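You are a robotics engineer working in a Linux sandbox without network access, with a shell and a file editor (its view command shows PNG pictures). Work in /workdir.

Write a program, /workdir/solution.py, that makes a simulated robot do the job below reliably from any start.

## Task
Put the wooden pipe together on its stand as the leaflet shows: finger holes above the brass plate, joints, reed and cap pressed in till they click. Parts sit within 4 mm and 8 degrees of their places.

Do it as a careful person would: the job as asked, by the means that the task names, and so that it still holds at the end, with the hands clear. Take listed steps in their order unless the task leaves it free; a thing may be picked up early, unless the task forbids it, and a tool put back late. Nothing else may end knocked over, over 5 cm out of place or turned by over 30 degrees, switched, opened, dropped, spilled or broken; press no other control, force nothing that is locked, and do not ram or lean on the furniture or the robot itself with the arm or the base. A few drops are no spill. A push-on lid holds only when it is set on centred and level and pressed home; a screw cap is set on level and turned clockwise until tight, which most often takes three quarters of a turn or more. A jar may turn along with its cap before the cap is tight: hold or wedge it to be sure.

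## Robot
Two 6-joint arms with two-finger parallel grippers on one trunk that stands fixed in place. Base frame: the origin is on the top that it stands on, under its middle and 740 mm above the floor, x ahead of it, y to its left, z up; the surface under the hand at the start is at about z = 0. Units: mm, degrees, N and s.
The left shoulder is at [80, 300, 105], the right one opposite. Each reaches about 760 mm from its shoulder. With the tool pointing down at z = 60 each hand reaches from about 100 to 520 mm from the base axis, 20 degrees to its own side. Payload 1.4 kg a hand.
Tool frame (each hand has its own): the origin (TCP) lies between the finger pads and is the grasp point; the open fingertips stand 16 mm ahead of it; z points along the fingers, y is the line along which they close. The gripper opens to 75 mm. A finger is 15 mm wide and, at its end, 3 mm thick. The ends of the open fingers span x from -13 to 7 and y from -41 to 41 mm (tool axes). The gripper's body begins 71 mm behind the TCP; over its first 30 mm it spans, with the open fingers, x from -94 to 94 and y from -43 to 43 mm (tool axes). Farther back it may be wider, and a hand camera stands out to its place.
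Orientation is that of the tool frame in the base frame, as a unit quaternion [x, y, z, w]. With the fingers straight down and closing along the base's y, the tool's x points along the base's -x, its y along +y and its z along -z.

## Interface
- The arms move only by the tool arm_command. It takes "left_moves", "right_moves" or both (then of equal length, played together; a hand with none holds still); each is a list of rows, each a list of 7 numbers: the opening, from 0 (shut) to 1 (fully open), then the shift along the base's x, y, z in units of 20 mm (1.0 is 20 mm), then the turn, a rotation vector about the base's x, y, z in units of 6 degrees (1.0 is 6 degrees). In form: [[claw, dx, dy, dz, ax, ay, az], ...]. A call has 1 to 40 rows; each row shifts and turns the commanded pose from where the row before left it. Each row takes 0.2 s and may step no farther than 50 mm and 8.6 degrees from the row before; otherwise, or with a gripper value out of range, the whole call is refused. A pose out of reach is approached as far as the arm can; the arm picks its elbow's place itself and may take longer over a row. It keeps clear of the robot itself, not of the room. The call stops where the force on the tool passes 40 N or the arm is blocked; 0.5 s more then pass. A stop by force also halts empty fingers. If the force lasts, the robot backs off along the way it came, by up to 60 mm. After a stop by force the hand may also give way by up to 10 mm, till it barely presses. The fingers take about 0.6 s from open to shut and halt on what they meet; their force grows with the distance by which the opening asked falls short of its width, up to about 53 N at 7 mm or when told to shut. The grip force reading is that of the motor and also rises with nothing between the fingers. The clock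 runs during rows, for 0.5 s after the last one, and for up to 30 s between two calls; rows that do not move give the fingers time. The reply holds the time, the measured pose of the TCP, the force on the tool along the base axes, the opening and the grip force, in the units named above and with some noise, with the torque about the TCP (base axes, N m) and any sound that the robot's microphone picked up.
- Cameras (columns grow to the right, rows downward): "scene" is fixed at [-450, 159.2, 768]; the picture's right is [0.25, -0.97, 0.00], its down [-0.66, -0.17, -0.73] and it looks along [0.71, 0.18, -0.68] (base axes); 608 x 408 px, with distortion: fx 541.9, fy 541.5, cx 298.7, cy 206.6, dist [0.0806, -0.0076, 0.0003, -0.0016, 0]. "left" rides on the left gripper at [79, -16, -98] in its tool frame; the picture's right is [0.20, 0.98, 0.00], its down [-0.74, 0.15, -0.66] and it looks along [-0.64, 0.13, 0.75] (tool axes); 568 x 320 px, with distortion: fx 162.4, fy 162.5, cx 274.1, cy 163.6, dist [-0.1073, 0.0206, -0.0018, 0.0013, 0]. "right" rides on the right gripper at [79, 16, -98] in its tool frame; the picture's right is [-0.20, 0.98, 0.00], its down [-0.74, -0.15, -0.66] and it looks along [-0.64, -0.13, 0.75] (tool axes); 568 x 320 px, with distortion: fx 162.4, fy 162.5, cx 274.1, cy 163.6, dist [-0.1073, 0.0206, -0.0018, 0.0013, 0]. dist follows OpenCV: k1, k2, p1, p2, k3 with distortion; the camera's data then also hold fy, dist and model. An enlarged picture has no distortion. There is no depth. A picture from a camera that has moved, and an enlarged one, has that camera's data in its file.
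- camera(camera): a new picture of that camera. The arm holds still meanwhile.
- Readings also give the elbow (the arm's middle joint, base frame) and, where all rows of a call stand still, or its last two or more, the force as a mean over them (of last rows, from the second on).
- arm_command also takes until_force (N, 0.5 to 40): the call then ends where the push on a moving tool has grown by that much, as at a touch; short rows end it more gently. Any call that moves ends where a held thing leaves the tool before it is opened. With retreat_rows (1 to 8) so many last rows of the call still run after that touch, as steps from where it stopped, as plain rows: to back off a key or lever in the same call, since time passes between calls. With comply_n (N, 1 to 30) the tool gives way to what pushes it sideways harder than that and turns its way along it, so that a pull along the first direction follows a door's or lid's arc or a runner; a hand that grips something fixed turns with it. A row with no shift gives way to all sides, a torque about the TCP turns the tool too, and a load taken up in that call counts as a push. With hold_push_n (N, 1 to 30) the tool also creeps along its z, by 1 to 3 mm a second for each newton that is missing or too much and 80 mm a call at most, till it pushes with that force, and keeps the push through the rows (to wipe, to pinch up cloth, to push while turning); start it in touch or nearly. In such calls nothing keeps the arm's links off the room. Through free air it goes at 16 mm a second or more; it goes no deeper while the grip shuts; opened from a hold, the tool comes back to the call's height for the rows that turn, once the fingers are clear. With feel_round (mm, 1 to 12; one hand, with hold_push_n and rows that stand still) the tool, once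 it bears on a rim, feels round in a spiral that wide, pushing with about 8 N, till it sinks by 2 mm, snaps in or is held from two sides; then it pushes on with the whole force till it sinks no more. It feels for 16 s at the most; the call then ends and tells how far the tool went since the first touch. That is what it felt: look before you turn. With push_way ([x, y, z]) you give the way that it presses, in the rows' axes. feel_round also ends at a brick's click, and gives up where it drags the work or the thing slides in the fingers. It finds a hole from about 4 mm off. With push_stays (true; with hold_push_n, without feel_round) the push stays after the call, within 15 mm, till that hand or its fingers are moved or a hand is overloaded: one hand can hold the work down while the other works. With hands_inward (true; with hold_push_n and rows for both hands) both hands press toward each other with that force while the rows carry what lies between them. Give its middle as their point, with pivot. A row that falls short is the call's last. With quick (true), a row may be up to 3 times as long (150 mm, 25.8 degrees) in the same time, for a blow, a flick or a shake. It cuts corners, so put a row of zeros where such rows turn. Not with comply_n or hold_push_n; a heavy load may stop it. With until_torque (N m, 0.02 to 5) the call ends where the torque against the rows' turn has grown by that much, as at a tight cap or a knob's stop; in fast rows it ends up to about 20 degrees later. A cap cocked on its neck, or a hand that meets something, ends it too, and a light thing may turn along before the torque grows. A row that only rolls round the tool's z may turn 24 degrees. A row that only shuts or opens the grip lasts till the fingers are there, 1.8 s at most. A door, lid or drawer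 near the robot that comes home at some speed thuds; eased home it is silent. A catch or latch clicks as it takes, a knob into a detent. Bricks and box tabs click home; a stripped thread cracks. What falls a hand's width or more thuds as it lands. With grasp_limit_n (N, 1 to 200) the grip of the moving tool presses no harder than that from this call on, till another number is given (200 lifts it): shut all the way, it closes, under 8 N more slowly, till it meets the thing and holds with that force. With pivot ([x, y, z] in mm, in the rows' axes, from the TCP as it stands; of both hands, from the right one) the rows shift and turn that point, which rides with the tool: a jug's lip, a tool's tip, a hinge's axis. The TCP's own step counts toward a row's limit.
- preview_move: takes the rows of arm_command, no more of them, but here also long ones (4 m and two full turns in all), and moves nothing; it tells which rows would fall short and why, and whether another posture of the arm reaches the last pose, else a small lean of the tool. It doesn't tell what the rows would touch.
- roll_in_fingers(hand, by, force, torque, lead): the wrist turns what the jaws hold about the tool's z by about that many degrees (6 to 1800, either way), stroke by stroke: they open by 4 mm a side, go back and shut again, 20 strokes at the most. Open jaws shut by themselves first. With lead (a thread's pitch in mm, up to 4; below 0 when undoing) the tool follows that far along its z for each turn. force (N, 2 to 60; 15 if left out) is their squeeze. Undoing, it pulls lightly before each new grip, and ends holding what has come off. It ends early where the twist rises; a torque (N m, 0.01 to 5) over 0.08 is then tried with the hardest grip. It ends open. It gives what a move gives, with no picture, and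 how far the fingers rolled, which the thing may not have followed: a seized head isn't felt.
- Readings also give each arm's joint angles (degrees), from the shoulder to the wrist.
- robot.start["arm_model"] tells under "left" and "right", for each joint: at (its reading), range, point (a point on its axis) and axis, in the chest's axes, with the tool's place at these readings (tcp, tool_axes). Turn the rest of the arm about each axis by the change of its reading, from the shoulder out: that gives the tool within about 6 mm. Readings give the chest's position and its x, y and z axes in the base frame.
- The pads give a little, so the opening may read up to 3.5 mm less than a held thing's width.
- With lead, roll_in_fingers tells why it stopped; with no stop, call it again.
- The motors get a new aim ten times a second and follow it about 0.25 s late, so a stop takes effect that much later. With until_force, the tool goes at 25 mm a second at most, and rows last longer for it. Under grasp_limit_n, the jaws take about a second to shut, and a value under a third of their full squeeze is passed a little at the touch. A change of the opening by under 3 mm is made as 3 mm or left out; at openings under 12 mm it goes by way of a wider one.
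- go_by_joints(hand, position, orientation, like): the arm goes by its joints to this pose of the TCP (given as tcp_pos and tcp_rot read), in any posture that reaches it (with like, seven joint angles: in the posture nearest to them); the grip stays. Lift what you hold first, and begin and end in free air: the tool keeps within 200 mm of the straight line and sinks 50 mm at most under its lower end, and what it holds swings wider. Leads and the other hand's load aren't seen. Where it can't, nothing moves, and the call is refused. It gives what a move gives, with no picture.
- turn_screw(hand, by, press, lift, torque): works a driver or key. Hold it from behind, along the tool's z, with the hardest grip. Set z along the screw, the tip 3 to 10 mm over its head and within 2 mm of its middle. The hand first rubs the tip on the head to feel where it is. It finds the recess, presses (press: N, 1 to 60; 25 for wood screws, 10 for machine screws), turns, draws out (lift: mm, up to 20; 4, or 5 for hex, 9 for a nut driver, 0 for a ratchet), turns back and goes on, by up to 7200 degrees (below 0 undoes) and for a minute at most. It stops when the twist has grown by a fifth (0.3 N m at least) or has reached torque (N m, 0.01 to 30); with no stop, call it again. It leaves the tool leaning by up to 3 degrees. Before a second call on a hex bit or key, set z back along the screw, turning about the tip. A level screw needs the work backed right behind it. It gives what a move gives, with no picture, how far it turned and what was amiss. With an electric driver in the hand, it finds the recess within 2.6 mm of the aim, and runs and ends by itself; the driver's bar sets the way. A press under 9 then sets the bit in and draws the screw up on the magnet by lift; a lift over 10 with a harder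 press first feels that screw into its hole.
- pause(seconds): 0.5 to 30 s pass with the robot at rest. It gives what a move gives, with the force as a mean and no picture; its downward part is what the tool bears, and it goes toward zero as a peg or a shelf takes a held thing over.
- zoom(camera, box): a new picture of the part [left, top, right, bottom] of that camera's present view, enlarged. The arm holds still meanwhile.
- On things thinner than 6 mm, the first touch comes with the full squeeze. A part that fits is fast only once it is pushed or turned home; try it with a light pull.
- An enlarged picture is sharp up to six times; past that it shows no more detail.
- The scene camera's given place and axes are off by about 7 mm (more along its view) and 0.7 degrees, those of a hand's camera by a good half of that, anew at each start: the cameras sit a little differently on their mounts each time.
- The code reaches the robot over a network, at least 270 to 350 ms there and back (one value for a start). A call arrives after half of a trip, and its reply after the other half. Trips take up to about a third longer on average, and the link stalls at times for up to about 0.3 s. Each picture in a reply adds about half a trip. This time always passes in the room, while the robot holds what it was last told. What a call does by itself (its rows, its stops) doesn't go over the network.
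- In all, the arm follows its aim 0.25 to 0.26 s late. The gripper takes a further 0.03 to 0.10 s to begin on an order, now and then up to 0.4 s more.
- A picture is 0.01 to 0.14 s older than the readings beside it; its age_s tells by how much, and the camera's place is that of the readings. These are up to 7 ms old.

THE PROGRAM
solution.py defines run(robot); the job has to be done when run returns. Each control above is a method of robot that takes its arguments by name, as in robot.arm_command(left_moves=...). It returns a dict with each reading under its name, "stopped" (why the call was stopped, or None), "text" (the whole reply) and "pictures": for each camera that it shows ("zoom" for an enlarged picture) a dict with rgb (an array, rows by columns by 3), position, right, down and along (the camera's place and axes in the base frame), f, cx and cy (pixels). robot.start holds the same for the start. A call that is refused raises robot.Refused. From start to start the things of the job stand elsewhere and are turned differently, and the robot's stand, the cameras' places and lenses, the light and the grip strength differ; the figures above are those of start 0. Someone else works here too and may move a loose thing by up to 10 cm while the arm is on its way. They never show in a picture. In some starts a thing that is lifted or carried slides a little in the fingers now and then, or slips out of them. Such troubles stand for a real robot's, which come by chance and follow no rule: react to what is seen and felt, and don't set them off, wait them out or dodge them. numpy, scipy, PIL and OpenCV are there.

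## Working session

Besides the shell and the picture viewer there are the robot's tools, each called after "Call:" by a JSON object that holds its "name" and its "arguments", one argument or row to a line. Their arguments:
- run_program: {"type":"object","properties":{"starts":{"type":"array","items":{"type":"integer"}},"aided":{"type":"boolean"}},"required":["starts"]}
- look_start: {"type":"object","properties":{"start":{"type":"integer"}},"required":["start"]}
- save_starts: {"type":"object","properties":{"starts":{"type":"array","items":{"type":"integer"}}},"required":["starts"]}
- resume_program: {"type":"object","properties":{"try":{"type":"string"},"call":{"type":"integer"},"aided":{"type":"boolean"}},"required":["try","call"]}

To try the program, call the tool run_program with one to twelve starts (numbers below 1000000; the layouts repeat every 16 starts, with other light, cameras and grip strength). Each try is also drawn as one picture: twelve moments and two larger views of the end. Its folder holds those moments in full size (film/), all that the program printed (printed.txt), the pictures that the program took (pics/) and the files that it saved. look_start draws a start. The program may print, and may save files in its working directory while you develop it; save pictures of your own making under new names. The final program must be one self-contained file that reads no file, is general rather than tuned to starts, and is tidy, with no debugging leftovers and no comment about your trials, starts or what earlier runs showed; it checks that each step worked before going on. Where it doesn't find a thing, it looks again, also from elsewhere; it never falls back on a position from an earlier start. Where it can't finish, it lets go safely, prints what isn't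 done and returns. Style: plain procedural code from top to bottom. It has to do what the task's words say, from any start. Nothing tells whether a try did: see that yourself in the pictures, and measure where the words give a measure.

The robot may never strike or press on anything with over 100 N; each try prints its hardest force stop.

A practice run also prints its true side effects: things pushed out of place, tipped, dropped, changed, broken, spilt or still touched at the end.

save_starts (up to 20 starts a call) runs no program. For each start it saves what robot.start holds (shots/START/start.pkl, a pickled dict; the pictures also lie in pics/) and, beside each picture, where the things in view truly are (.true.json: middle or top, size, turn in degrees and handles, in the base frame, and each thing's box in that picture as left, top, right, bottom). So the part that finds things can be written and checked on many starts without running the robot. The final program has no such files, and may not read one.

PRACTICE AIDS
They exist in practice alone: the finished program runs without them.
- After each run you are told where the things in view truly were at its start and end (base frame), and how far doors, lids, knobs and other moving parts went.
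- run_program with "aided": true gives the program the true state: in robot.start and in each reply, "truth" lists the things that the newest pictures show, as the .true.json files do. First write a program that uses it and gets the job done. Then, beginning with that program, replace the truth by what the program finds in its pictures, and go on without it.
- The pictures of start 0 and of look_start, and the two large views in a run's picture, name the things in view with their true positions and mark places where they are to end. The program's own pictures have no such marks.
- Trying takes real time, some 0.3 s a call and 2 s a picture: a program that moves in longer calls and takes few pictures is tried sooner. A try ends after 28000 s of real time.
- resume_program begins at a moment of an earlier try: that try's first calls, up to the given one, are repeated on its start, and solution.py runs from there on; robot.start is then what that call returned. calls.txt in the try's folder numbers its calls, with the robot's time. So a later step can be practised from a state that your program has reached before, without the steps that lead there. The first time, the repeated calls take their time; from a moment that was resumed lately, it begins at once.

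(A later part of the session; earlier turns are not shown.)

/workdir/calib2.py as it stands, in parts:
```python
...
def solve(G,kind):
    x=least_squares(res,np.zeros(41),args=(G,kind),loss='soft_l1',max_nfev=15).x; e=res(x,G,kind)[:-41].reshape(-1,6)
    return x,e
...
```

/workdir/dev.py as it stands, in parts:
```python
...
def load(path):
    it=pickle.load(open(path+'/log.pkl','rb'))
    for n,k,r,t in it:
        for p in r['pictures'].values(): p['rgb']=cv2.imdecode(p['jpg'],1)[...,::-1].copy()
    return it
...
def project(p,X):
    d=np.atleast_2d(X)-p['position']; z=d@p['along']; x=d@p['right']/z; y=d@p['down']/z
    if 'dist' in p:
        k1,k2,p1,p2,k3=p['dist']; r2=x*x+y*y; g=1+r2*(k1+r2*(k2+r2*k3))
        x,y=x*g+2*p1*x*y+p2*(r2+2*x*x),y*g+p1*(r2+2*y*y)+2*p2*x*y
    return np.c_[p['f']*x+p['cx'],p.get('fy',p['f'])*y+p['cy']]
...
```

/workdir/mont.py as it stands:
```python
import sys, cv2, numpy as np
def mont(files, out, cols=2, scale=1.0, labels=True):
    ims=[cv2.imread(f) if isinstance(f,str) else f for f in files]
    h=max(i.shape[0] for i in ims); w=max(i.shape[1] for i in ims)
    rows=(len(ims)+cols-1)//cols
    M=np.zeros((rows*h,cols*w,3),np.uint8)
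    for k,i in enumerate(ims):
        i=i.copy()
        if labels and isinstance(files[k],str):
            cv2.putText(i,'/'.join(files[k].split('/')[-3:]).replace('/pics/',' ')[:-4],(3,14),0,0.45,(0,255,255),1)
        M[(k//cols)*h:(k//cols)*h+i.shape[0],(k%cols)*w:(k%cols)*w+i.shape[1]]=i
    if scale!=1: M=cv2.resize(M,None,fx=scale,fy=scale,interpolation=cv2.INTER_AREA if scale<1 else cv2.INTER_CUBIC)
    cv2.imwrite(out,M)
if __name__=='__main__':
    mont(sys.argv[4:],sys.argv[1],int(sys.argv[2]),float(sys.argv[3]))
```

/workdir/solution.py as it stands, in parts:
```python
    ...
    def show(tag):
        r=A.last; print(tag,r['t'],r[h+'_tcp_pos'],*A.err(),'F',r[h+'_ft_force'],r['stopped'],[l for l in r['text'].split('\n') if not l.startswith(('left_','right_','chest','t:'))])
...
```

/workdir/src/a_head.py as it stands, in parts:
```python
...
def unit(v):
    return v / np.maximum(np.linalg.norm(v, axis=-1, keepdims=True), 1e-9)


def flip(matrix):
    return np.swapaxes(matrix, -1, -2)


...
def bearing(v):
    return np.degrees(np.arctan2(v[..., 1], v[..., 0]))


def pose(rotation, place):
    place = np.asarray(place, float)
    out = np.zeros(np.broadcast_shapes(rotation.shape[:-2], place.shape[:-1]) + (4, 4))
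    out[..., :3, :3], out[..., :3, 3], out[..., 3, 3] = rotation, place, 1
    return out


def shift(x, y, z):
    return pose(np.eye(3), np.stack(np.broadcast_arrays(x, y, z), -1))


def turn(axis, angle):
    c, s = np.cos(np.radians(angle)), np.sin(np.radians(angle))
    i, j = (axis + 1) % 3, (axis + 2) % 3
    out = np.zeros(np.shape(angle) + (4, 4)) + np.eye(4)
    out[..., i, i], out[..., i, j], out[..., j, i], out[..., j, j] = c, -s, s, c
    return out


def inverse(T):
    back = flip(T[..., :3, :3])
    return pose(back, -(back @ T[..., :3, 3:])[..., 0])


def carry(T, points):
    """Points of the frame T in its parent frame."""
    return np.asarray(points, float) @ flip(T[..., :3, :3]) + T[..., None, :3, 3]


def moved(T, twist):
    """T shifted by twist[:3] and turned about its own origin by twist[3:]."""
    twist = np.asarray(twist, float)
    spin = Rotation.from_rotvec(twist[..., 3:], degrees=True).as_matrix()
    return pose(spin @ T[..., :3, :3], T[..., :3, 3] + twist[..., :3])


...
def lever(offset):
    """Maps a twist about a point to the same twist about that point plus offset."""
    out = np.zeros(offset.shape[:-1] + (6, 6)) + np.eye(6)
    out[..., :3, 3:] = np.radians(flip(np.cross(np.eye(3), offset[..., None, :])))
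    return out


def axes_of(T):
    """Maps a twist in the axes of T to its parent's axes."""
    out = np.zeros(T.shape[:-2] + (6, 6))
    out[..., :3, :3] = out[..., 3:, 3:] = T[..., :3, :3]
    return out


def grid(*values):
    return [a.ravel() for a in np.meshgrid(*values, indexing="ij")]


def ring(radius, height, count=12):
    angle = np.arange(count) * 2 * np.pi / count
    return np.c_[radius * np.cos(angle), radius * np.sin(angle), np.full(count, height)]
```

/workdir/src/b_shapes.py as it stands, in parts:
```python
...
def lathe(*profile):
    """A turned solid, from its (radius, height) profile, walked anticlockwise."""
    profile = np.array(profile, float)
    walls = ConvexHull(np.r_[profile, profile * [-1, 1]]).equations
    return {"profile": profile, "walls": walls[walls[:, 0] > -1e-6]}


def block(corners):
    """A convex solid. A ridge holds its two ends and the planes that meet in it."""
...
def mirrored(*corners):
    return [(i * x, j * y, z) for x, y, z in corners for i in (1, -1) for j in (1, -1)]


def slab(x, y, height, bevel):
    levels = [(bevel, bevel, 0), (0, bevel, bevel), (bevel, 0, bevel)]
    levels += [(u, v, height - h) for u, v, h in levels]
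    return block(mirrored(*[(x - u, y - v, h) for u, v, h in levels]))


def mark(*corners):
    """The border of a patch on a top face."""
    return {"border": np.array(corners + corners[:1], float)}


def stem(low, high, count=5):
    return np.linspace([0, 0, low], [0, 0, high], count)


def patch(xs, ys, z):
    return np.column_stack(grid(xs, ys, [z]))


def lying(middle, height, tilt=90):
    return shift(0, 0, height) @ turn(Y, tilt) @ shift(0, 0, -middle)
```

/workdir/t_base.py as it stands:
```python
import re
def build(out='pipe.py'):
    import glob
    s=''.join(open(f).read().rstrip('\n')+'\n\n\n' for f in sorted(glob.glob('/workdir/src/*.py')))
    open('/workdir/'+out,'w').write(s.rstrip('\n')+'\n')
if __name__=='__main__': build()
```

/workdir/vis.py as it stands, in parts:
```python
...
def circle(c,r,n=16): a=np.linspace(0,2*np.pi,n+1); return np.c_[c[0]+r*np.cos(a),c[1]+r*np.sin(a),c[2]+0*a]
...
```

```bash
cd /workdir; cat >> src/b_shapes.py <<'E'


def frame_of(x, y, z):
    return np.array([(x * i, y * j, z) for i in (-1, -0.5, 0, 0.5, 1) for j in (-1, -0.5, 0, 0.5, 1)
                     if max(abs(i), abs(j)) == 1])


def shape(solids, paint, halo, rests):
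    """paint: points that show a colour from any side; halo: points just outside;
    rests: the ways it can stand or lie over the origin."""
    corners = np.concatenate([
        np.concatenate([ring(r, h, 6) for r, h in solid["profile"] if r > 0]) if "profile" in solid
        else solid["ridges"][:, :3] if "ridges" in solid else solid["border"] for solid in solids])
    middle = (corners.min(0) + corners.max(0)) / 2
    return SimpleNamespace(solids=solids, paint=paint, halo=halo, rests=rests, corners=corners, middle=middle,
                           size=np.linalg.norm(corners - middle, axis=1).max(), height=corners[:, 2].max())


def sleeve(radius, *heights):
    return np.concatenate([ring(radius, h, 6) for h in heights])


def on_board(us, vs, out=0):
    """Points of the leaflet's sloping board, across it and up it."""
    return carry(shift(0, -96, 0) @ turn(X, 63.5), patch(us, vs, out))


STANDING = np.eye(4)
SHAPES = {
    "leaflet": shape(
        [block(np.r_[on_board([-210, 210], [0, 296]), on_board([-210, 210], [3, 296], -1.5)])],
        [("white", on_board([-195, -120, -40, 40, 120, 195], [12, 130, 255]))],
        np.r_[patch([-180, -90, 0, 90, 180], [-116], 0), on_board([-232, 232], [15, 50])], [STANDING]),
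    "stand": shape(
        [slab(60, 60, 22, 1.9), lathe((0, 22), (8.2, 22), (8.2, 67), (6.2, 69), (0, 69)),
         mark((-35, -57, 22.5), (35, -57, 22.5), (35, -44, 22.5), (-35, -44, 22.5))],
        [("stone", np.r_[patch([-48, 48], [-48, 0, 48], 22), patch([-24, 24], [-24, 24, 48], 22)]),
         ("brass", patch([-22, 0, 22], [-50.5], 22))],
        frame_of(76, 76, 11), [STANDING]),
    "rack": shape(
        [slab(85, 28, 24, 1)], [("cherry", patch([-76, -32, 32, 76], [-18, 0, 18], 24))],
        frame_of(100, 45, 12), [STANDING]),
    "bell": shape(
        [lathe((0, 0), (35.1, 0), (35.1, 2.3), (29.1, 8.9), (22.8, 15.4), (17.4, 26.1), (16.5, 36.3), (16.5, 45.7),
               (16.7, 52), (13.2, 52), (13.2, 64), (10.3, 64), (10.3, 40), (0, 40))],
        [("boxwood", np.r_[ring(22, 8, 6), stem(15, 40, 3)])], np.r_[ring(45, 4), ring(27, 45, 6)],
        [STANDING, lying(32, 23.1, 109.5)]),
    "wide ferrule": shape(
        [lathe((14.15, 0), (17, 0), (17, 11.8), (14.15, 11.8))],
        [("steel", np.r_[ring(15.5, 11, 8), ring(15.5, 5, 8)])], ring(25, 6), [STANDING]),
    "thick joint": shape(
        [lathe((0, 0), (6.25, 0), (8.7, 2.9), (8.7, 17.4), (16, 17.4), (16, 20.8), (14.4, 26.4), (12.95, 86.5),
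               (13.55, 95), (10.55, 95), (10.55, 107), (8.2, 107), (8.2, 80), (0, 80))],
        [("boxwood", stem(30, 98, 7)), ("red", stem(7, 9, 1))], sleeve(22, 20, 55, 90),
        [lying(53.5, 15, 91), STANDING]),
    "narrow ferrule": shape(
        [lathe((11.6, 0), (14.5, 0), (14.5, 11.8), (11.6, 11.8))],
        [("brass", np.r_[ring(13, 11, 8), ring(13, 5, 8)])], ring(22, 6), [STANDING]),
    "slim joint": shape(
        [lathe((0, 0), (4.5, 0), (6.7, 2.9), (6.7, 17.4), (13.5, 17.4), (13.5, 20.8), (12.2, 25.8), (11, 86.3),
               (11.7, 95), (8, 95), (8, 107), (4, 107), (4, 90), (0, 90))],
        [("boxwood", stem(30, 98, 7))], sleeve(20, 40, 65, 90), [shift(0, 0, 7), lying(53.5, 12.7, 91)]),
    "reed": shape(
        [lathe((0, 0), (2.6, 0), (2.6, 13), (4.6, 13), (4.8, 20), (4, 26), (0, 26)),
         block(mirrored((3, 2.5, 26), (5.6, 1.2, 35), (6, 0.4, 43)))],
        [("green", stem(17, 21, 2)), ("white", stem(34, 38, 1))], sleeve(13, 20, 36),
        [shift(0, 0, 11), lying(21.5, 4.8) @ turn(Z, 90)]),
    "cap": shape(
        [lathe((0, 45), (8.4, 45), (8.4, 1.1), (9.3, 0), (12.05, 0), (11.9, 47.5), (8.55, 53), (0, 53))],
        [("black", stem(8, 45))], np.r_[sleeve(20, 10, 43), stem(-14, 67, 2)], [lying(26.5, 12), STANDING]),
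}
E
cat > src/c_arm.py <<'E'
# ---------------------------------------------------------------- the arm

# Joints: yaw, shoulder, elbow, wrist pitch, wrist swing, roll.
LINKS = [((0, 0, 0), Z), ((20, 0, 0), Y), ((0, 0, 264), Y), ((-60, 0, 245), Y), ((-0.7, 0, 73.7), X), ((0, 0, 0), Z)]
HAND = (44.5, 0, 166.6)
LOW = np.array([-145, -86, 6, -85, -85, -115])
HIGH = np.array([145, 116, 173, 85, 85, 115])
STIFFNESS = np.array([80, 80, 80, 10, 10, 10])  # N m per radian

# What is calibrated, with what to expect of it: joint offsets (6), shoulder gain and
# sag of three joints (4), then twists of the arm's base, the hand camera and the scene camera.
ERRORS, ERROR_SPREAD = np.array([
    (0, 0.7), (0, 0.7), (-0.9, 1.1), (0, 3), (0, 2), (0, 2.6), (0.4, 0.3), (0.2, 0.15), (0.37, 0.15), (0.3, 0.15),
    (0, 10), (0, 4), (0, 4), (0, 0.4), (-0.75, 0.4), (0, 0.05),
    *[(0, 3.5)] * 3, *[(0, 0.35)] * 3, *[(0, 7)] * 3, *[(0, 0.6)] * 3]).T
BENDS, BASE, MOUNT, SCENE = slice(0, 10), slice(10, 16), slice(16, 22), slice(22, 28)


def frames(joints, base):
    """The frames of the six links and of the tool."""
    out = [base]
    for j, (offset, axis) in enumerate(LINKS):
        out.append(out[-1] @ shift(*offset) @ turn(axis, joints[..., j]))
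    return np.stack(out[1:] + [out[-1] @ shift(*HAND)], -3)


def solve_joints(tool, base):
    """Joint angles that give a tool pose; nan where it is too far away."""
    wrist = inverse(base) @ tool @ inverse(shift(*HAND))
    yaw = bearing(wrist[..., :3, 3])
    wrist = shift(-20, 0, 0) @ turn(Z, -yaw) @ wrist
    pitch = np.degrees(np.arctan2(wrist[..., 0, 2], wrist[..., 2, 2])) % 360
    swing = -np.degrees(np.arcsin(np.clip(wrist[..., 1, 2], -1, 1)))
    roll = bearing((turn(X, -swing) @ turn(Y, -pitch) @ wrist)[..., 0])
    reach = wrist[..., :3, 3] - turn(Y, pitch)[..., :3, :3] @ LINKS[4][0]
    upper, fore = LINKS[2][0][2], np.hypot(60, 245)
    cosine = ((reach ** 2).sum(-1) - upper ** 2 - fore ** 2) / (2 * upper * fore)
    bend = np.arccos(np.where(np.abs(cosine) < 1, cosine, np.nan))
    shoulder = np.degrees(np.arctan2(reach[..., 0], reach[..., 2])
                          - np.arctan2(fore * np.sin(bend), upper + fore * np.cos(bend)))
    elbow = np.degrees(bend + np.arctan2(60, 245))
    return np.stack([yaw, shoulder, elbow, pitch - shoulder - elbow, swing, roll], -1)


def leeway(joints):
    """Degrees to the nearest joint limit."""
    return np.nan_to_num(np.minimum(joints - LOW, HIGH - joints).min(-1), nan=-99)


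def joint_twists(chain, point):
    """How a degree of each joint moves the hand about a point (one column for each joint)."""
    axes = np.stack([chain[..., j, :3, axis] for j, (_, axis) in enumerate(LINKS)], -2)
    arms = point[..., None, :] - chain[..., :6, :3, 3]
    return flip(np.concatenate([np.radians(np.cross(axes, arms)), axes], -1))


def bend_terms(joints):
    """Maps the calibration's first ten values to the error of each joint."""
    chain = frames(joints, np.eye(4))
    elbow, wrist, swing = (chain[..., j, :3, 3] for j in (2, 3, 4))
    weights = [(1.0, (elbow + wrist) / 2), (0.45, (wrist + swing) / 2), (0.9, swing + 50 * chain[..., 5, :3, 2])]
    terms = np.zeros(joints.shape + (10,)) + np.eye(6, 10)
    terms[..., 1, 6] = np.radians(joints[..., 1] + 10)
    for k, j in enumerate((2, 3, 4)):
        moment = sum(np.cross(at - chain[..., j, :3, 3], -mass * UP) for mass, at in weights[k:])
        terms[..., j, 7 + k] = (moment * chain[..., j, :3, LINKS[j][1]]).sum(-1) / 100
    return terms


def true_frames(w, joints):
    return frames(joints + bend_terms(joints) @ w.errors[BENDS], moved(w.base, w.errors[BASE]))


def true_tool(w, joints):
    return true_frames(w, joints)[..., -1, :, :]


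def joints_for(w, tool):
    """The joint readings at which the tool truly has this pose."""
    true = joints = solve_joints(tool, moved(w.base, w.errors[BASE]))
    for _ in range(2):
        joints = true - bend_terms(joints) @ w.errors[BENDS]
    return joints


def aim(azimuth, tilt):
    """The tool leaning from straight down toward an azimuth, with the fingers closing level."""
    return turn(Z, azimuth) @ turn(Y, 180 - tilt)


def beads(start, end, count):
    return np.linspace(start, end, count)


# The robot as balls (x, y, z, radius): one finger when shut, the gripper, and the links.
FINGER = np.r_[
    beads((4.5, 2, 13.5, 2.5), (-5.5, 2, 13.5, 2.5), 3), beads((3.5, 3, 7, 3.5), (-9, 3, 7, 3.5), 3),
    beads((2.5, 4, -1, 4.5), (-13, 4, -1, 4.5), 3), beads((1, 6, -12, 6), (-19, 6, -12, 6), 3),
    beads((-1, 8, -26, 8), (-30, 8, -26, 8), 3), beads((-4, 12, -42, 12), (-50, 12, -42, 12), 3),
    beads((-8, 18, -60, 18), (-78, 18, -60, 18), 4)]
GRIPPER = np.r_[
    np.c_[patch([-74, -44, -14], [-24, 24], -90), np.full(6, 22)],
    beads((-44.5, 0, -110, 34), (-44.5, 0, -170, 38), 3), beads((0, 0, -120, 8), (60, 0, -108, 8), 5)]
FOREARM = np.r_[beads((0, 0, 0, 48), (-60, 0, 60, 40), 2), beads((-60, 0, 105, 32), (-60, 0, 245, 38), 4)]
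UPPER_ARM = beads((0, 0, 0, 45), (0, 0, 220, 38), 6)
WRIST = beads((0, 0, 35, 38), (0, 0, 74, 42), 2)


def placed(T, balls):
    centres = carry(T, balls[:, :3])
    return np.concatenate([centres, np.broadcast_to(balls[:, 3:], centres.shape[:-1] + (1,))], -1)


def finger_balls(opening):
    finger = FINGER + [0, opening / 2, 0, 0]
    return np.r_[finger, finger * [1, -1, 1, 1]]


def body_balls(w, chain):
    """Gripper, camera, wrist, forearm and upper arm."""
    gripper = np.r_[GRIPPER, [[*w.mount[:3, 3] + [6, 0, -7], 21]]]
    parts = ((6, gripper), (3, WRIST), (2, FOREARM), (1, UPPER_ARM))
    return np.concatenate([placed(chain[..., j, :, :], balls) for j, balls in parts], -2)
E
cat > src/d_outline.py <<'E'
# ---------------------------------------------------------------- outlines

def behind_lathe(profile, points, eye):
    ray = eye - points
    length = np.linalg.norm(ray, axis=1, keepdims=True)
    ray = ray / length
    (r, h), (dr, dh) = profile.T, (np.roll(profile, -1, 0) - profile).T
    dh = np.where(np.abs(dh) < 1e-3, 1e-3, dh)
    start, rate = (points[:, 2:] - h) / dh, ray[:, 2:] / dh
    radius, growth = r + dr * start, dr * rate
    a = (ray[:, :2] ** 2).sum(1, keepdims=True) - growth ** 2
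    b = (ray[:, :2] * points[:, :2]).sum(1, keepdims=True) - radius * growth
    square = b * b - a * ((points[:, :2] ** 2).sum(1, keepdims=True) - radius ** 2)
    t = (np.multiply.outer([1, -1], np.sqrt(np.abs(square))) - b) / np.where(np.abs(a) < 1e-12, 1e-12, a)
    return ((square > 0) & (t > 1.5) & (t < length) & (np.abs(start + rate * t - 0.5) <= 0.5)).any((0, 2))


def behind_block(planes, points, eye):
    rate = unit(eye - points) @ planes[:, :3].T
    t = -(points @ planes[:, :3].T + planes[:, 3]) / np.where(np.abs(rate) < 1e-9, 1e-9, rate)
    enter, leave = np.where(rate < 0, t, -1e9).max(1), np.where(rate >= 0, t, 1e9).min(1)
    return (leave > np.maximum(enter, 0) + 0.7) & (enter < np.linalg.norm(eye - points, axis=1))


def behind_solids(solids, points, eye):
    hidden = np.zeros(len(points), bool)
    for solid in solids:
        if "profile" in solid:
            hidden |= behind_lathe(solid["profile"], points, eye)
        elif "planes" in solid:
            hidden |= behind_block(solid["planes"], points, eye)
    return hidden


def behind_balls(balls, points, eye):
    """For each point and ball, whether the ball hides the point."""
    offset, ray = balls[:, :3] - eye, points - eye
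    along = np.clip(ray @ offset.T / (ray ** 2).sum(1, keepdims=True), 0, 1)
    return ((along[..., None] * ray[:, None] - offset) ** 2).sum(2) < balls[:, 3] ** 2


def dotted(starts, ends, step):
    """Points along straight lines, with their directions."""
    counts = np.maximum(1, (np.linalg.norm(ends - starts, axis=1) / step).astype(int))
    line = np.repeat(np.arange(len(counts)), counts)
    share = (np.arange(counts.sum()) - (np.cumsum(counts) - counts)[line] + 0.5) / counts[line]
    return starts[line] + (ends - starts)[line] * share[:, None], unit(ends - starts)[line]


def lathe_edges(profile, eye, step):
    following = np.roll(profile, -1, 0)
    normals = unit(following - profile)[:, ::-1] * [1, -1]
    distance, facing = np.hypot(*eye[:2]) + 1e-6, np.arctan2(eye[1], eye[0])
    edges = []
    for (r, h), (r2, h2), normal, before in zip(profile, following, normals, np.roll(normals, 1, 0)):
        cosine = (r - normal[1] / normal[0] * (eye[2] - h)) / distance if normal[0] > 0.05 else 1
        if abs(cosine) < 1:
            angle = facing + np.arccos(cosine) * np.array([1, -1])
            out = np.c_[np.cos(angle), np.sin(angle), [0, 0]]
            edges.append(dotted(out * r + UP * h, out * r2 + UP * h2, step))
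        if r > 0:
            rim = ring(r, h, max(8, int(2 * np.pi * r / step)))
            view = np.c_[rim[:, :2] @ eye[:2] / r - r, eye[2] - rim[:, 2]]
            first, second = view @ before > 0, view @ normal > 0
            convex = before[0] * normal[1] > before[1] * normal[0]
            keep = (first & second & (before @ normal < 0.75)) | ((first ^ second) & convex)
            edges.append((rim[keep], np.cross(UP, rim[keep]) / r))
    return edges


def outline(name, eye, step):
    """Points on the edges of a thing that show from eye (in its frame), and the edges' directions."""
    edges = []
    for solid in SHAPES[name].solids:
        if "profile" in solid:
            edges += lathe_edges(solid["profile"], eye, step)
        elif "border" in solid:
            if unit(eye - solid["border"][0])[2] > 0.2:
                edges.append(dotted(solid["border"][:-1], solid["border"][1:], step))
        else:
            ridges = solid["ridges"]
            first, second = ridges[:, 6:10] @ [*eye, 1] > 0, ridges[:, 10:] @ [*eye, 1] > 0
            sharp = (ridges[:, 6:9] * ridges[:, 10:13]).sum(1) < 0.5
            ridges = ridges[(first ^ second) | (first & second & sharp)]
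            edges.append(dotted(ridges[:, :3], ridges[:, 3:6], step))
    points, directions = (np.concatenate(part) for part in zip(*edges))
    shown = ~behind_solids(SHAPES[name].solids, points, eye)
    return points[shown], directions[shown]
E
cat > src/e_picture.py <<'E'
# ---------------------------------------------------------------- pictures

TONES = np.array([[1 / 3, 1 / 3, 1 / 3], [1.2, -1.2, 0], [0.6, 0.6, -1.2]], np.float32)


def read_picture(w, raw, by_hand):
    """An undistorted picture with its edge maps and the posture it was taken in."""
    axes = np.array([raw["right"], raw["down"], raw["along"]]).T
    given = pose(Rotation.from_matrix(axes).as_matrix(), raw["position"])
    joints = solve_joints(given @ inverse(w.mount), w.base) if by_hand else w.joints
    tones = cv2.GaussianBlur(raw["rgb"].astype(np.float32) @ TONES.T, (0, 0), 0.8)
    dx, dy = cv2.Sobel(tones, -1, 1, 0) / 8, cv2.Sobel(tones, -1, 0, 1) / 8
    grain = np.dstack([(dx * dx - dy * dy).sum(2), (2 * dx * dy).sum(2)])
    grain /= np.linalg.norm(grain, axis=2, keepdims=True) + 40
    return SimpleNamespace(rgb=raw["rgb"], tones=tones, grain=cv2.GaussianBlur(grain, (0, 0), 1.2), focal=raw["f"],
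                           centre=np.array([raw["cx"], raw["cy"]]), by_hand=by_hand, joints=joints,
                           opening=w.opening, colours=None)


def camera_of(w, joints, by_hand=True):
    by_hand = np.asarray(by_hand)[..., None, None]
    return np.where(by_hand, true_tool(w, joints) @ moved(w.mount, w.errors[MOUNT]), moved(w.scene, w.errors[SCENE]))


def pixels(pic, points):
    """Where points of the camera's frame show."""
    return points[..., :2] / np.maximum(points[..., 2:], 1e-3) * pic.focal + pic.centre


def within(pic, uv, border=3):
    return ((uv > border) & (uv < np.array(pic.rgb.shape[1::-1]) - 1 - border)).all(-1)


def sample(image, uv):
    flat = np.clip(uv, -1e4, 1e4).reshape(-1, 2).astype(np.float32)
    rows = np.resize(flat, (len(flat) // 1024 + 1, 1024, 2))
    values = cv2.remap(image, rows, None, cv2.INTER_LINEAR).reshape(rows.shape[0] * 1024, -1)
    return values[:len(flat)].reshape(uv.shape[:-1] + image.shape[2:])


def in_sight(w, name, points, eye, balls):
    """Which points of a thing are hidden neither by the robot nor by other things."""
    hidden = behind_balls(balls, points, eye).any(1)
    for other in w.things:
        T, form = place_of(w, other), SHAPES[other]
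        if other != name and behind_balls(np.c_[carry(T, [form.middle]), form.size], points, eye).any():
            hidden |= behind_solids(form.solids, carry(inverse(T), points), carry(inverse(T), [eye])[0])
    return ~hidden


def robot_balls(w, joints, opening):
    chain = true_frames(w, joints)
    return np.r_[placed(chain[-1], finger_balls(opening)), body_balls(w, chain)]


def shown_edges(w, pic, name, seen):
    """The outline of a thing whose pose in the camera's frame is seen, and the share of it that shows."""
    camera = camera_of(w, pic.joints, pic.by_hand)
    step = max(3 * np.linalg.norm(seen[:3, 3]) / pic.focal, SHAPES[name].size / 30)
    points, directions = outline(name, inverse(seen)[:3, 3], step)
    balls = robot_balls(w, pic.joints, pic.opening)
    balls = balls[np.linalg.norm(balls[:, :3] - camera[:3, 3], axis=1) > balls[:, 3] + 15]
    keep = within(pic, pixels(pic, carry(seen, points)))
    keep[keep] = in_sight(w, name, carry(camera @ seen, points[keep]), camera[:3, 3], balls)
    return points[keep], directions[keep], keep.sum() / max(len(keep), 1)


def edges_in_picture(pic, seen, points, directions):
    """Pixels and normals of edge points."""
    uv = pixels(pic, carry(seen, points))
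    return uv, unit(pixels(pic, carry(seen, points + 0.05 * directions)) - uv)[..., ::-1] * [1, -1]


def grain_match(pic, uv, normals):
    """How well the picture's edges run along an outline."""
    doubled = np.stack([normals[..., 0] ** 2 - normals[..., 1] ** 2, 2 * normals.prod(-1)], -1)
    return (sample(pic.grain, uv) * doubled).sum(-1).mean(-1)


def nearest_edges(pic, uv, normals, reach):
    """The offset along each normal to the likeliest edge, and a weight for it."""
    steps = np.arange(-reach - 2, reach + 3)
    line = uv[:, None] + normals[:, None] * steps[:, None]
    aside = normals[:, None, ::-1] * [1.5, -1.5]
    tones = sample(pic.tones, np.array([line - aside, line, line + aside])).mean(0)
    slope = np.linalg.norm(tones[:, 2:] - tones[:, :-2], axis=2) / 2
    here, steps = slope[:, 1:-1], steps[2:-2]
    merit = (here >= slope[:, :-2]) * (here >= slope[:, 2:]) * here / (here + 12) * np.exp(-(steps / reach) ** 2)
    best, row = merit.argmax(1), np.arange(len(uv))
    a, b, c = (slope[row, best + k] for k in range(3))
    offsets = steps[best] + np.clip(0.5 * (a - c) / np.minimum(a - 2 * b + c, -1e-6), -0.5, 0.5)
    return offsets, (merit[row, best] > 0) * within(pic, uv) * b * b / (b * b + 16)


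def slide(pic, seen, uv, normals, reach):
    """Swings a pose about the camera to where its outline matches best."""
    steps = np.arange(-(reach // 2), reach // 2 + 1) * 2.0
    shifts = np.column_stack(grid(steps, steps))
    every = len(uv) // 120 + 1
    merit = grain_match(pic, uv[::every] + shifts[:, None], normals[::every])
    best = shifts[np.argmax(merit * (1 - 0.15 * (shifts ** 2).sum(1) / reach ** 2))]
    rays = unit(np.c_[(uv.mean(0) + [[0, 0], best] - pic.centre) / pic.focal, [1, 1]])
    return pose(Rotation.from_rotvec(np.cross(*rays)).as_matrix(), [0, 0, 0]) @ seen


def fit_outline(w, pic, name, expected, spread):
    """Fits a thing's outline, from its expected pose in the camera's frame and that pose's covariance."""
    seen, form = expected, SHAPES[name]
    points, directions, share = shown_edges(w, pic, name, seen)
    if len(points) < 14:
        return None
    middle = carry(seen, points).mean(0)
    about_middle = lever(middle - seen[:3, 3])
    swim = np.r_[np.eye(2), [-middle[:2] / middle[2]]].T @ about_middle[:3] * pic.focal / middle[2]
    reach = int(min(3 * np.sqrt(np.linalg.eigvalsh(swim @ spread @ swim.T)[-1]), 60))
    if reach > 5:
        seen = slide(pic, seen, *edges_in_picture(pic, seen, points, directions), reach)
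    prior = np.linalg.inv(spread)
    for k, reach in enumerate([8, 8, 6] * (reach > 10) + [5, 4, 3, 3, 2, 2, 2]):
        if k % 3 == 1:
            points, directions, share = shown_edges(w, pic, name, seen)
            if len(points) < 14:
                return None
        uv, normals = edges_in_picture(pic, seen, points, directions)
        offsets, weights = nearest_edges(pic, uv, normals, reach)
        at = carry(seen, points)
        slopes = np.c_[normals, -(normals * at[:, :2]).sum(1) / at[:, 2]] * pic.focal / at[:, 2:]
        slopes = np.c_[slopes, np.radians(np.cross(at - seen[:3, 3], slopes))]
        step, pull = np.zeros(6), prior @ gap(expected, seen)
        for _ in range(3):
            trust = weights / (1 + ((offsets - slopes @ step) / (0.35 * reach)) ** 2) / reach
            information = slopes.T @ (slopes * trust[:, None])
            step = np.linalg.solve(information + prior, slopes.T @ (trust * offsets) + pull)
        before, seen = seen, moved(seen, step)
    middle, distance = at.mean(0), np.linalg.norm(at.mean(0))
    depth = unit(middle) * distance * (0.004 + 0.3 / np.linalg.norm(uv.std(0)))
    floor = np.diag([(0.1 + 0.001 * distance) ** 2] * 3 + [0.4 ** 2] * 3) * (50 if form.size > 200 else 1)
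    floor[:3, :3] += np.outer(depth, depth)
    back = lever(before[:3, 3] - middle)
    information += 1e-4 * np.eye(6)
    return SimpleNamespace(
        seen=seen, about=before, offset=np.linalg.solve(information, slopes.T @ (trust * offsets)),
        information=np.linalg.inv(np.linalg.inv(information) + back @ floor @ back.T), share=share, count=len(uv),
        score=np.mean(weights * (np.abs(offsets - slopes @ step) < 1)), grain=grain_match(pic, uv, normals),
        joints=pic.joints, by_hand=pic.by_hand)
E
cat > src/f_estimate.py <<'E'
# ---------------------------------------------------------------- where everything is

ON_TABLE = (100, 100, 0.3, 0.4, 0.4, 30)


def note(w, name, T, spread, held=False):
    """Starts a fresh estimate of a thing's pose; a held thing's pose is in the tool's frame."""
    w.spots.append(SimpleNamespace(pose=T, guess=T, prior=np.diag(1 / np.square(spread)), held=held,
                                   spread=np.diag(np.square(spread)), coupling=np.zeros((6, len(ERRORS)))))
    w.things[name] = len(w.spots) - 1


def spot_of(w, name):
    return w.spots[w.things[name]]


def place_of(w, name):
    spot = spot_of(w, name)
    return true_tool(w, w.joints) @ spot.pose if spot.held else spot.pose


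def predict(w, joints, by_hand, poses, held):
    """Poses in the camera's frame, with their slopes by the calibration and by the poses themselves."""
    chain, camera = true_frames(w, joints), camera_of(w, joints, by_hand)
    by_hand, held = (np.asarray(flag, float)[..., None, None] for flag in (by_hand, held))
    tool = chain[..., -1, :, :]
    thing = np.where(held, tool @ poses, poses)
    at = thing[..., :3, 3]
    by_arm = np.concatenate([joint_twists(chain, at) @ bend_terms(joints), lever(at - w.base[:3, 3])], -1)
    by_camera = lever(at - camera[..., :3, 3])
    slopes = [by_arm * (held - by_hand), -by_hand * by_camera @ axes_of(tool), (by_hand - 1) * by_camera]
    to_camera = flip(axes_of(camera))
    return (inverse(camera) @ thing, to_camera @ np.concatenate(slopes, -1),
            to_camera @ np.where(held, axes_of(tool), np.eye(6)))


def expect(w, pic, spot):
    """A thing's pose in the camera's frame, and its covariance."""
    seen, by_errors, by_pose = predict(w, pic.joints, pic.by_hand, spot.pose, spot.held)
    by_errors = by_errors - by_pose @ spot.coupling
    spread = by_errors @ w.spread @ by_errors.T + by_pose @ spot.spread @ by_pose.T
    return seen, spread + np.diag([0.5] * 3 + [0.4] * 3) ** 2


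def adjust(w):
    """Robust least squares over all sightings, for the calibration and all poses."""
    if not w.sightings:
        return
    index, joints, by_hand, about, offset, information = (
        np.array([getattr(s, key) for s in w.sightings])
        for key in ("spot", "joints", "by_hand", "about", "offset", "information"))
    poses, guesses, priors, held = (
        np.array([getattr(s, key) for s in w.spots]) for key in ("pose", "guess", "prior", "held"))
    count = len(ERRORS)
    for tolerance in (1000, 60, 15, 15):
        seen, by_errors, by_pose = predict(w, joints, by_hand, poses[index], held[index])
        miss = (offset - gap(seen, about))[..., None]
        slopes = np.concatenate([by_errors, by_pose, miss], -1)
        sums = np.zeros((len(poses), count + 7, count + 7))
        np.add.at(sums, index, flip(slopes) @ (information / (1 + flip(miss) @ information @ miss / tolerance)) @ slopes)
        own = np.linalg.inv(sums[:, count:-1, count:-1] + priors)
        coupling = own @ sums[:, count:-1, :count]
        pull = sums[:, count:-1, -1:] + priors @ gap(guesses, poses)[..., None]
        shared = (sums[:, :count, :count] - sums[:, :count, count:-1] @ coupling).sum(0)
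        w.spread = np.linalg.inv(shared + np.diag(ERROR_SPREAD ** -2.0))
        step = w.spread @ ((sums[:, :count, -1:] - flip(coupling) @ pull).sum(0)[:, 0]
                           + (ERRORS - w.errors) / ERROR_SPREAD ** 2)
        w.errors = w.errors + step
        poses = moved(poses, (own @ pull)[..., 0] - coupling @ step)
    for spot, *values in zip(w.spots, poses, own, coupling):
        spot.pose, spot.spread, spot.coupling = values
E
python3 t_base.py; cat > t_util.py <<'E'
import sys,pickle,json; sys.path.insert(0,'/workdir')
import numpy as np, cv2
import pipe as P
from pipe import *
from dev import load
from mont import mont
np.set_printoptions(suppress=True,linewidth=220,precision=1,sign=' ',floatmode='fixed')
cv2.setNumThreads(1)
NAMES={'pipe stand':'stand','joint rack':'rack','pipe bell':'bell','wide ferrule':'wide ferrule','narrow ferrule':'narrow ferrule','thick pipe joint':'thick joint','slim pipe joint':'slim joint','cane reed':'reed','reed cap':'cap','leaflet':'leaflet'}
def tpose(t):
    n=NAMES[t['name']]; return shift(*t['centre'])@turn(Z,t['yaw'])@turn(Y,t['tilt'])@shift(0,0,-t['size'][2]/2)
def truth(s):
    return {NAMES[x['name']]:tpose(x) for c in('scene','left','right') for x in json.load(open(f'/workdir/shots/{s%16}/pics/000_{c}.true.json'))['things']}
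def cpose(p): return pose(Rotation.from_matrix(np.array([p['right'],p['down'],p['along']]).T).as_matrix(),p['position'])
def rpose(r,h): return pose(Rotation.from_quat(r[h+'_tcp_rot']).as_matrix(),r[h+'_tcp_pos'])
def world(start,h):
    side=1 if h=='left' else -1; w=SimpleNamespace(hand=h,side=side,base=shift(60,300*side,105),errors=ERRORS.copy(),spread=np.diag(ERROR_SPREAD**2),spots=[],things={},sightings=[],opening=75)
    w.mount=inverse(rpose(start,h))@cpose(start['pictures'][h]); w.scene=cpose(start['pictures']['scene']); w.joints=solve_joints(rpose(start,h),w.base); return w
def dots(im,uv,c,k=1,r=.7):
    for a,b in (uv+.5)*k-.5:
        if abs(a)<1e4 and abs(b)<1e4: cv2.circle(im,(int(a*16),int(b*16)),int(r*16),c,-1,cv2.LINE_AA,4)
def draw(w,pic,names=None,k=1,balls=False,im=None,seen=None,c=(255,0,0)):
    if im is None: im=cv2.resize(pic.rgb[...,::-1],None,fx=k,fy=k,interpolation=cv2.INTER_CUBIC)
    C=camera_of(w,pic.joints,pic.by_hand)
    for n in (w.things if names is None else names):
        S=expect(w,pic,spot_of(w,n))[0] if seen is None else seen
        pts,d,sh=shown_edges(w,pic,n,S); dots(im,pixels(pic,carry(S,pts)),c,k)
    if balls:
        B=robot_balls(w,pic.joints,pic.opening); c=carry(inverse(C),B[:,:3])
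        for p,uv,r in zip(c,pixels(pic,c),B[:,3]):
            if p[2]>r+10: cv2.circle(im,tuple(int(v*k) for v in uv),int(k*r*pic.focal/p[2]),(0,255,0),1,cv2.LINE_AA)
    return im
E
cat > t_cal.py <<'E'
"calibrate on the 005 runs from true places, store everything for later tests"
from t_util import *
from multiprocessing import Pool
import time
def work(s):
    it=load(f'runs/005_start{s}'); tr={**truth(s),**{NAMES[t['name']]:tpose(t) for t in it[0][2]['truth']}}; h='left' if tr['stand'][1,3]>0 else 'right'; w=world(it[0][2],h)
    old=pickle.load(open('tmp/poses2.pkl','rb'))[s]
    for n,T in tr.items():
        if n=='thick joint': continue
        note(w,n,T,(.5,.5,.3,.4,.4,1))
    log=[]; t0=time.time(); k=0
    for n,a,r,t in it:
        if n=='zoom' and t=='pose':
            pic=read_picture(w,r['pictures']['zoom'],True); G=cpose(r['pictures']['zoom']); o=min(old,key=lambda o:np.abs(o['C']-G).sum())
            before=camera_of(w,pic.joints); k+=1
            for name in sorted(w.things,key=lambda n:-SHAPES[n].size):
                if name in('leaflet','reed'): continue
                S,C=expect(w,pic,spot_of(w,name))
                if len(w.sightings)<6:
                    if o['sc']<.55: continue
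                    S=inverse(o['W'])@place_of(w,name); C=np.eye(6)
                f=fit_outline(w,pic,name,S,C)
                if f: log.append((name,f.score,f.grain,f.share))
                if f and f.score>.5 and f.share>.4: f.spot=w.things[name]; w.sightings.append(f)
            adjust(w)
    return s,w,log,time.time()-t0
if __name__=='__main__':
    with Pool(2) as pool: R=pool.map(work,[8,4,3,0,6,1,7,10,14,2,9,13])
    pickle.dump({s:w for s,w,l,t in R},open('tmp/W.pkl','wb'))
    np.set_printoptions(precision=2)
    for s,w,l,t in R: print(s,w.hand[0],len(w.sightings),'%.0fs'%t,w.errors[:22])
    E=np.array([w.errors for s,w,l,t in R]); print(E.mean(0)[:22]); print(E.std(0)[:22])
    L=sum([l for s,w,l,t in R],[])
    for n in SHAPES:
        v=np.array([a[1:] for a in L if a[0]==n and a[3]>.5])
        if len(v): print(n,len(v),np.percentile(v[:,0],[2,10,50,90]),np.percentile(v[:,1],[2,10,50,90]))
E
OMP_NUM_THREADS=1 python3 t_cal.py
```

```text
8 r 129 6s [ -0.28   0.28  -0.50  -5.41  -0.27  -0.37   0.69   0.16   0.02   0.41 -21.66   0.28  -1.78  -0.61  -1.21  -0.00  -4.42  -2.93  -0.80   0.68  -0.32   0.04]
4 l 176 6s [-0.32 -0.01 -1.03  1.81 -1.61 -4.72  0.22  0.18  0.18  0.53  5.72  1.25 -7.46 -0.29 -0.93 -0.00 -1.90 -2.23  0.35 -0.32  0.02 -0.03]
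3 r 168 6s [ 0.03  0.29 -1.60  0.56  0.38 -1.78  0.38  0.24  0.13  0.51 -1.39  1.36 -6.25  0.19 -1.03  0.00 -1.09 -0.89 -0.65  0.08 -0.17 -0.02]
0 l 109 4s [-0.08 -0.07 -0.78  3.38 -0.88 -0.90  0.44  0.11  0.14  0.55 12.15 -0.33 -6.22 -0.41 -0.27 -0.00  6.84 -0.63 -6.78 -0.01 -0.38 -0.02]
6 r 141 4s [ 0.42  0.68 -0.76 -2.40  0.94 -0.20  0.44  0.18  0.21  0.64 -9.91  0.54  1.71 -0.06 -0.78  0.00 -1.57  4.79  5.46  0.43  0.30 -0.11]
1 l 93 4s [  0.44   0.37   0.70  -3.49   0.80  -2.84   0.52   0.06   0.31   0.47 -10.34   1.54   0.67   0.11  -1.06   0.00  -6.38  -3.14   2.73   0.25  -0.12   0.03]
7 r 136 5s [ 1.12  1.11 -1.02 -1.95  3.61  0.87  0.62  0.16  0.37  0.71 -8.23  3.86  0.51  0.00 -1.14  0.01  4.92  3.46 -1.64  0.16 -0.04 -0.04]
10 r 157 5s [ -0.13   0.54  -1.16  -3.99  -1.10   3.50   0.61   0.17   0.24   0.50 -17.55  -4.78  -1.41  -0.34  -0.87  -0.00   2.88   1.92  -2.93   0.28  -0.07   0.03]
14 r 110 3s [-0.54 -0.29 -0.36  2.12 -1.87 -2.97  0.39  0.09  0.26  0.60  7.56  0.43 -2.89 -0.64 -0.11 -0.00  1.00 -3.47 -3.87  0.06 -0.45  0.02]
2 l 124 4s [-0.66  0.61 -1.72 -1.72 -1.24  2.16  0.25  0.25  0.09  0.50 -9.48 -1.74 -3.57 -0.02 -0.90 -0.00  1.30  1.35 -3.84 -0.30 -0.13  0.01]
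9 r 149 4s [ 0.61 -0.43 -1.19 -0.96  2.56 -2.61  0.49  0.26  0.12  0.73 -2.60  6.59 -2.36  0.10 -0.35  0.00 -1.35  1.84  3.16 -0.07  0.44 -0.09]
13 r 165 4s [-0.57  0.23 -1.74  0.13 -1.98 -1.88  0.45  0.28  0.13  0.56 -0.51  0.38 -3.50 -0.39 -0.57 -0.00 -2.67 -0.32 -3.24 -0.25 -0.09 -0.03]
[ 0.00  0.28 -0.93 -0.99 -0.06 -0.98  0.46  0.18  0.18  0.56 -4.69  0.78 -2.71 -0.20 -0.77 -0.00 -0.20 -0.02 -1.00  0.08 -0.09 -0.02]
[ 0.52  0.41  0.65  2.56  1.70  2.23  0.13  0.07  0.09  0.09  9.67  2.64  2.78  0.27  0.35  0.00  3.63  2.59  3.34  0.29  0.25  0.05]
stand 526 [ 0.68  0.74  0.82  0.89] [ 0.50  0.55  0.66  0.77]
rack 219 [ 0.47  0.59  0.79  0.90] [ 0.35  0.42  0.55  0.61]
bell 231 [ 0.48  0.58  0.72  0.79] [ 0.36  0.43  0.59  0.68]
wide ferrule 192 [ 0.32  0.45  0.61  0.75] [ 0.25  0.36  0.56  0.72]
narrow ferrule 171 [ 0.37  0.46  0.63  0.79] [ 0.37  0.48  0.65  0.78]
slim joint 188 [ 0.43  0.52  0.66  0.76] [ 0.16  0.21  0.32  0.43]
cap 223 [ 0.33  0.44  0.61  0.81] [ 0.31  0.41  0.52  0.63]
```

```bash
cd /workdir; python3 - <<'E'
import re
s=open('src/c_arm.py').read()
a=s.index('    (0, 0.7), (0, 0.7)'); b=s.index('    *[(0, 3.5)]')
s=s[:a]+'''    (0, 0.7), (0.3, 0.6), (-0.9, 0.9), (0, 3), (0, 2), (0, 2.6), (0.45, 0.25), (0.18, 0.1), (0.17, 0.12), (0.58, 0.15),
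    (0, 10), (0, 4), (-2.5, 3.5), (-0.2, 0.35), (-0.75, 0.4), (0, 0.05),
'''+s[b:]
open('src/c_arm.py','w').write(s)
E
python3 t_base.py; cat > t_v1.py <<'E'
from t_util import *
W=pickle.load(open('tmp/W.pkl','rb')); ims=[]
w=W[8]; it=load('runs/004_start8'); 
# scene camera: calibrate on the true places
for n,k,r,t in it:
    if n=='arm_command': w.joints=solve_joints(rpose(r,'right'),w.base); w.opening=r['right_width']
    if n=='zoom' and t=='gripper':
        pic=read_picture(w,r['pictures']['zoom'],False)
        for name in ('stand','bell','rack','slim joint'):
            f=fit_outline(w,pic,name,*expect(w,pic,spot_of(w,name)))
            if f and f.score>.5: f.spot=w.things[name]; w.sightings.append(f); adjust(w)
        ims.append(draw(w,pic,balls=True))
ims=ims[:3]
for s in (8,4):
    w=W[s]; it=load(f'runs/005_start{s}'); z=[]
    for n,k,r,t in it:
        if n=='arm_command': w.opening=r[w.hand+'_width']
        if n=='zoom' and t not in('pose','hyst') and k['camera']!='scene' and r['pictures']['zoom']['f']>210:
            z.append(draw(w,read_picture(w,r['pictures']['zoom'],True),balls=True))
    print(len(z)); ims+=z[:3]
w=W[13]; it=load('runs/005_start13'); z=[r['pictures']['zoom'] for n,k,r,t in it if n=='zoom' and t=='pose']
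ims+=[draw(w,read_picture(w,z[i],True),balls=True) for i in (3,5,40)]
mont(ims,'tmp/m.png',3,1)
E
OMP_NUM_THREADS=1 python3 t_v1.py
```

```text
5
5
```

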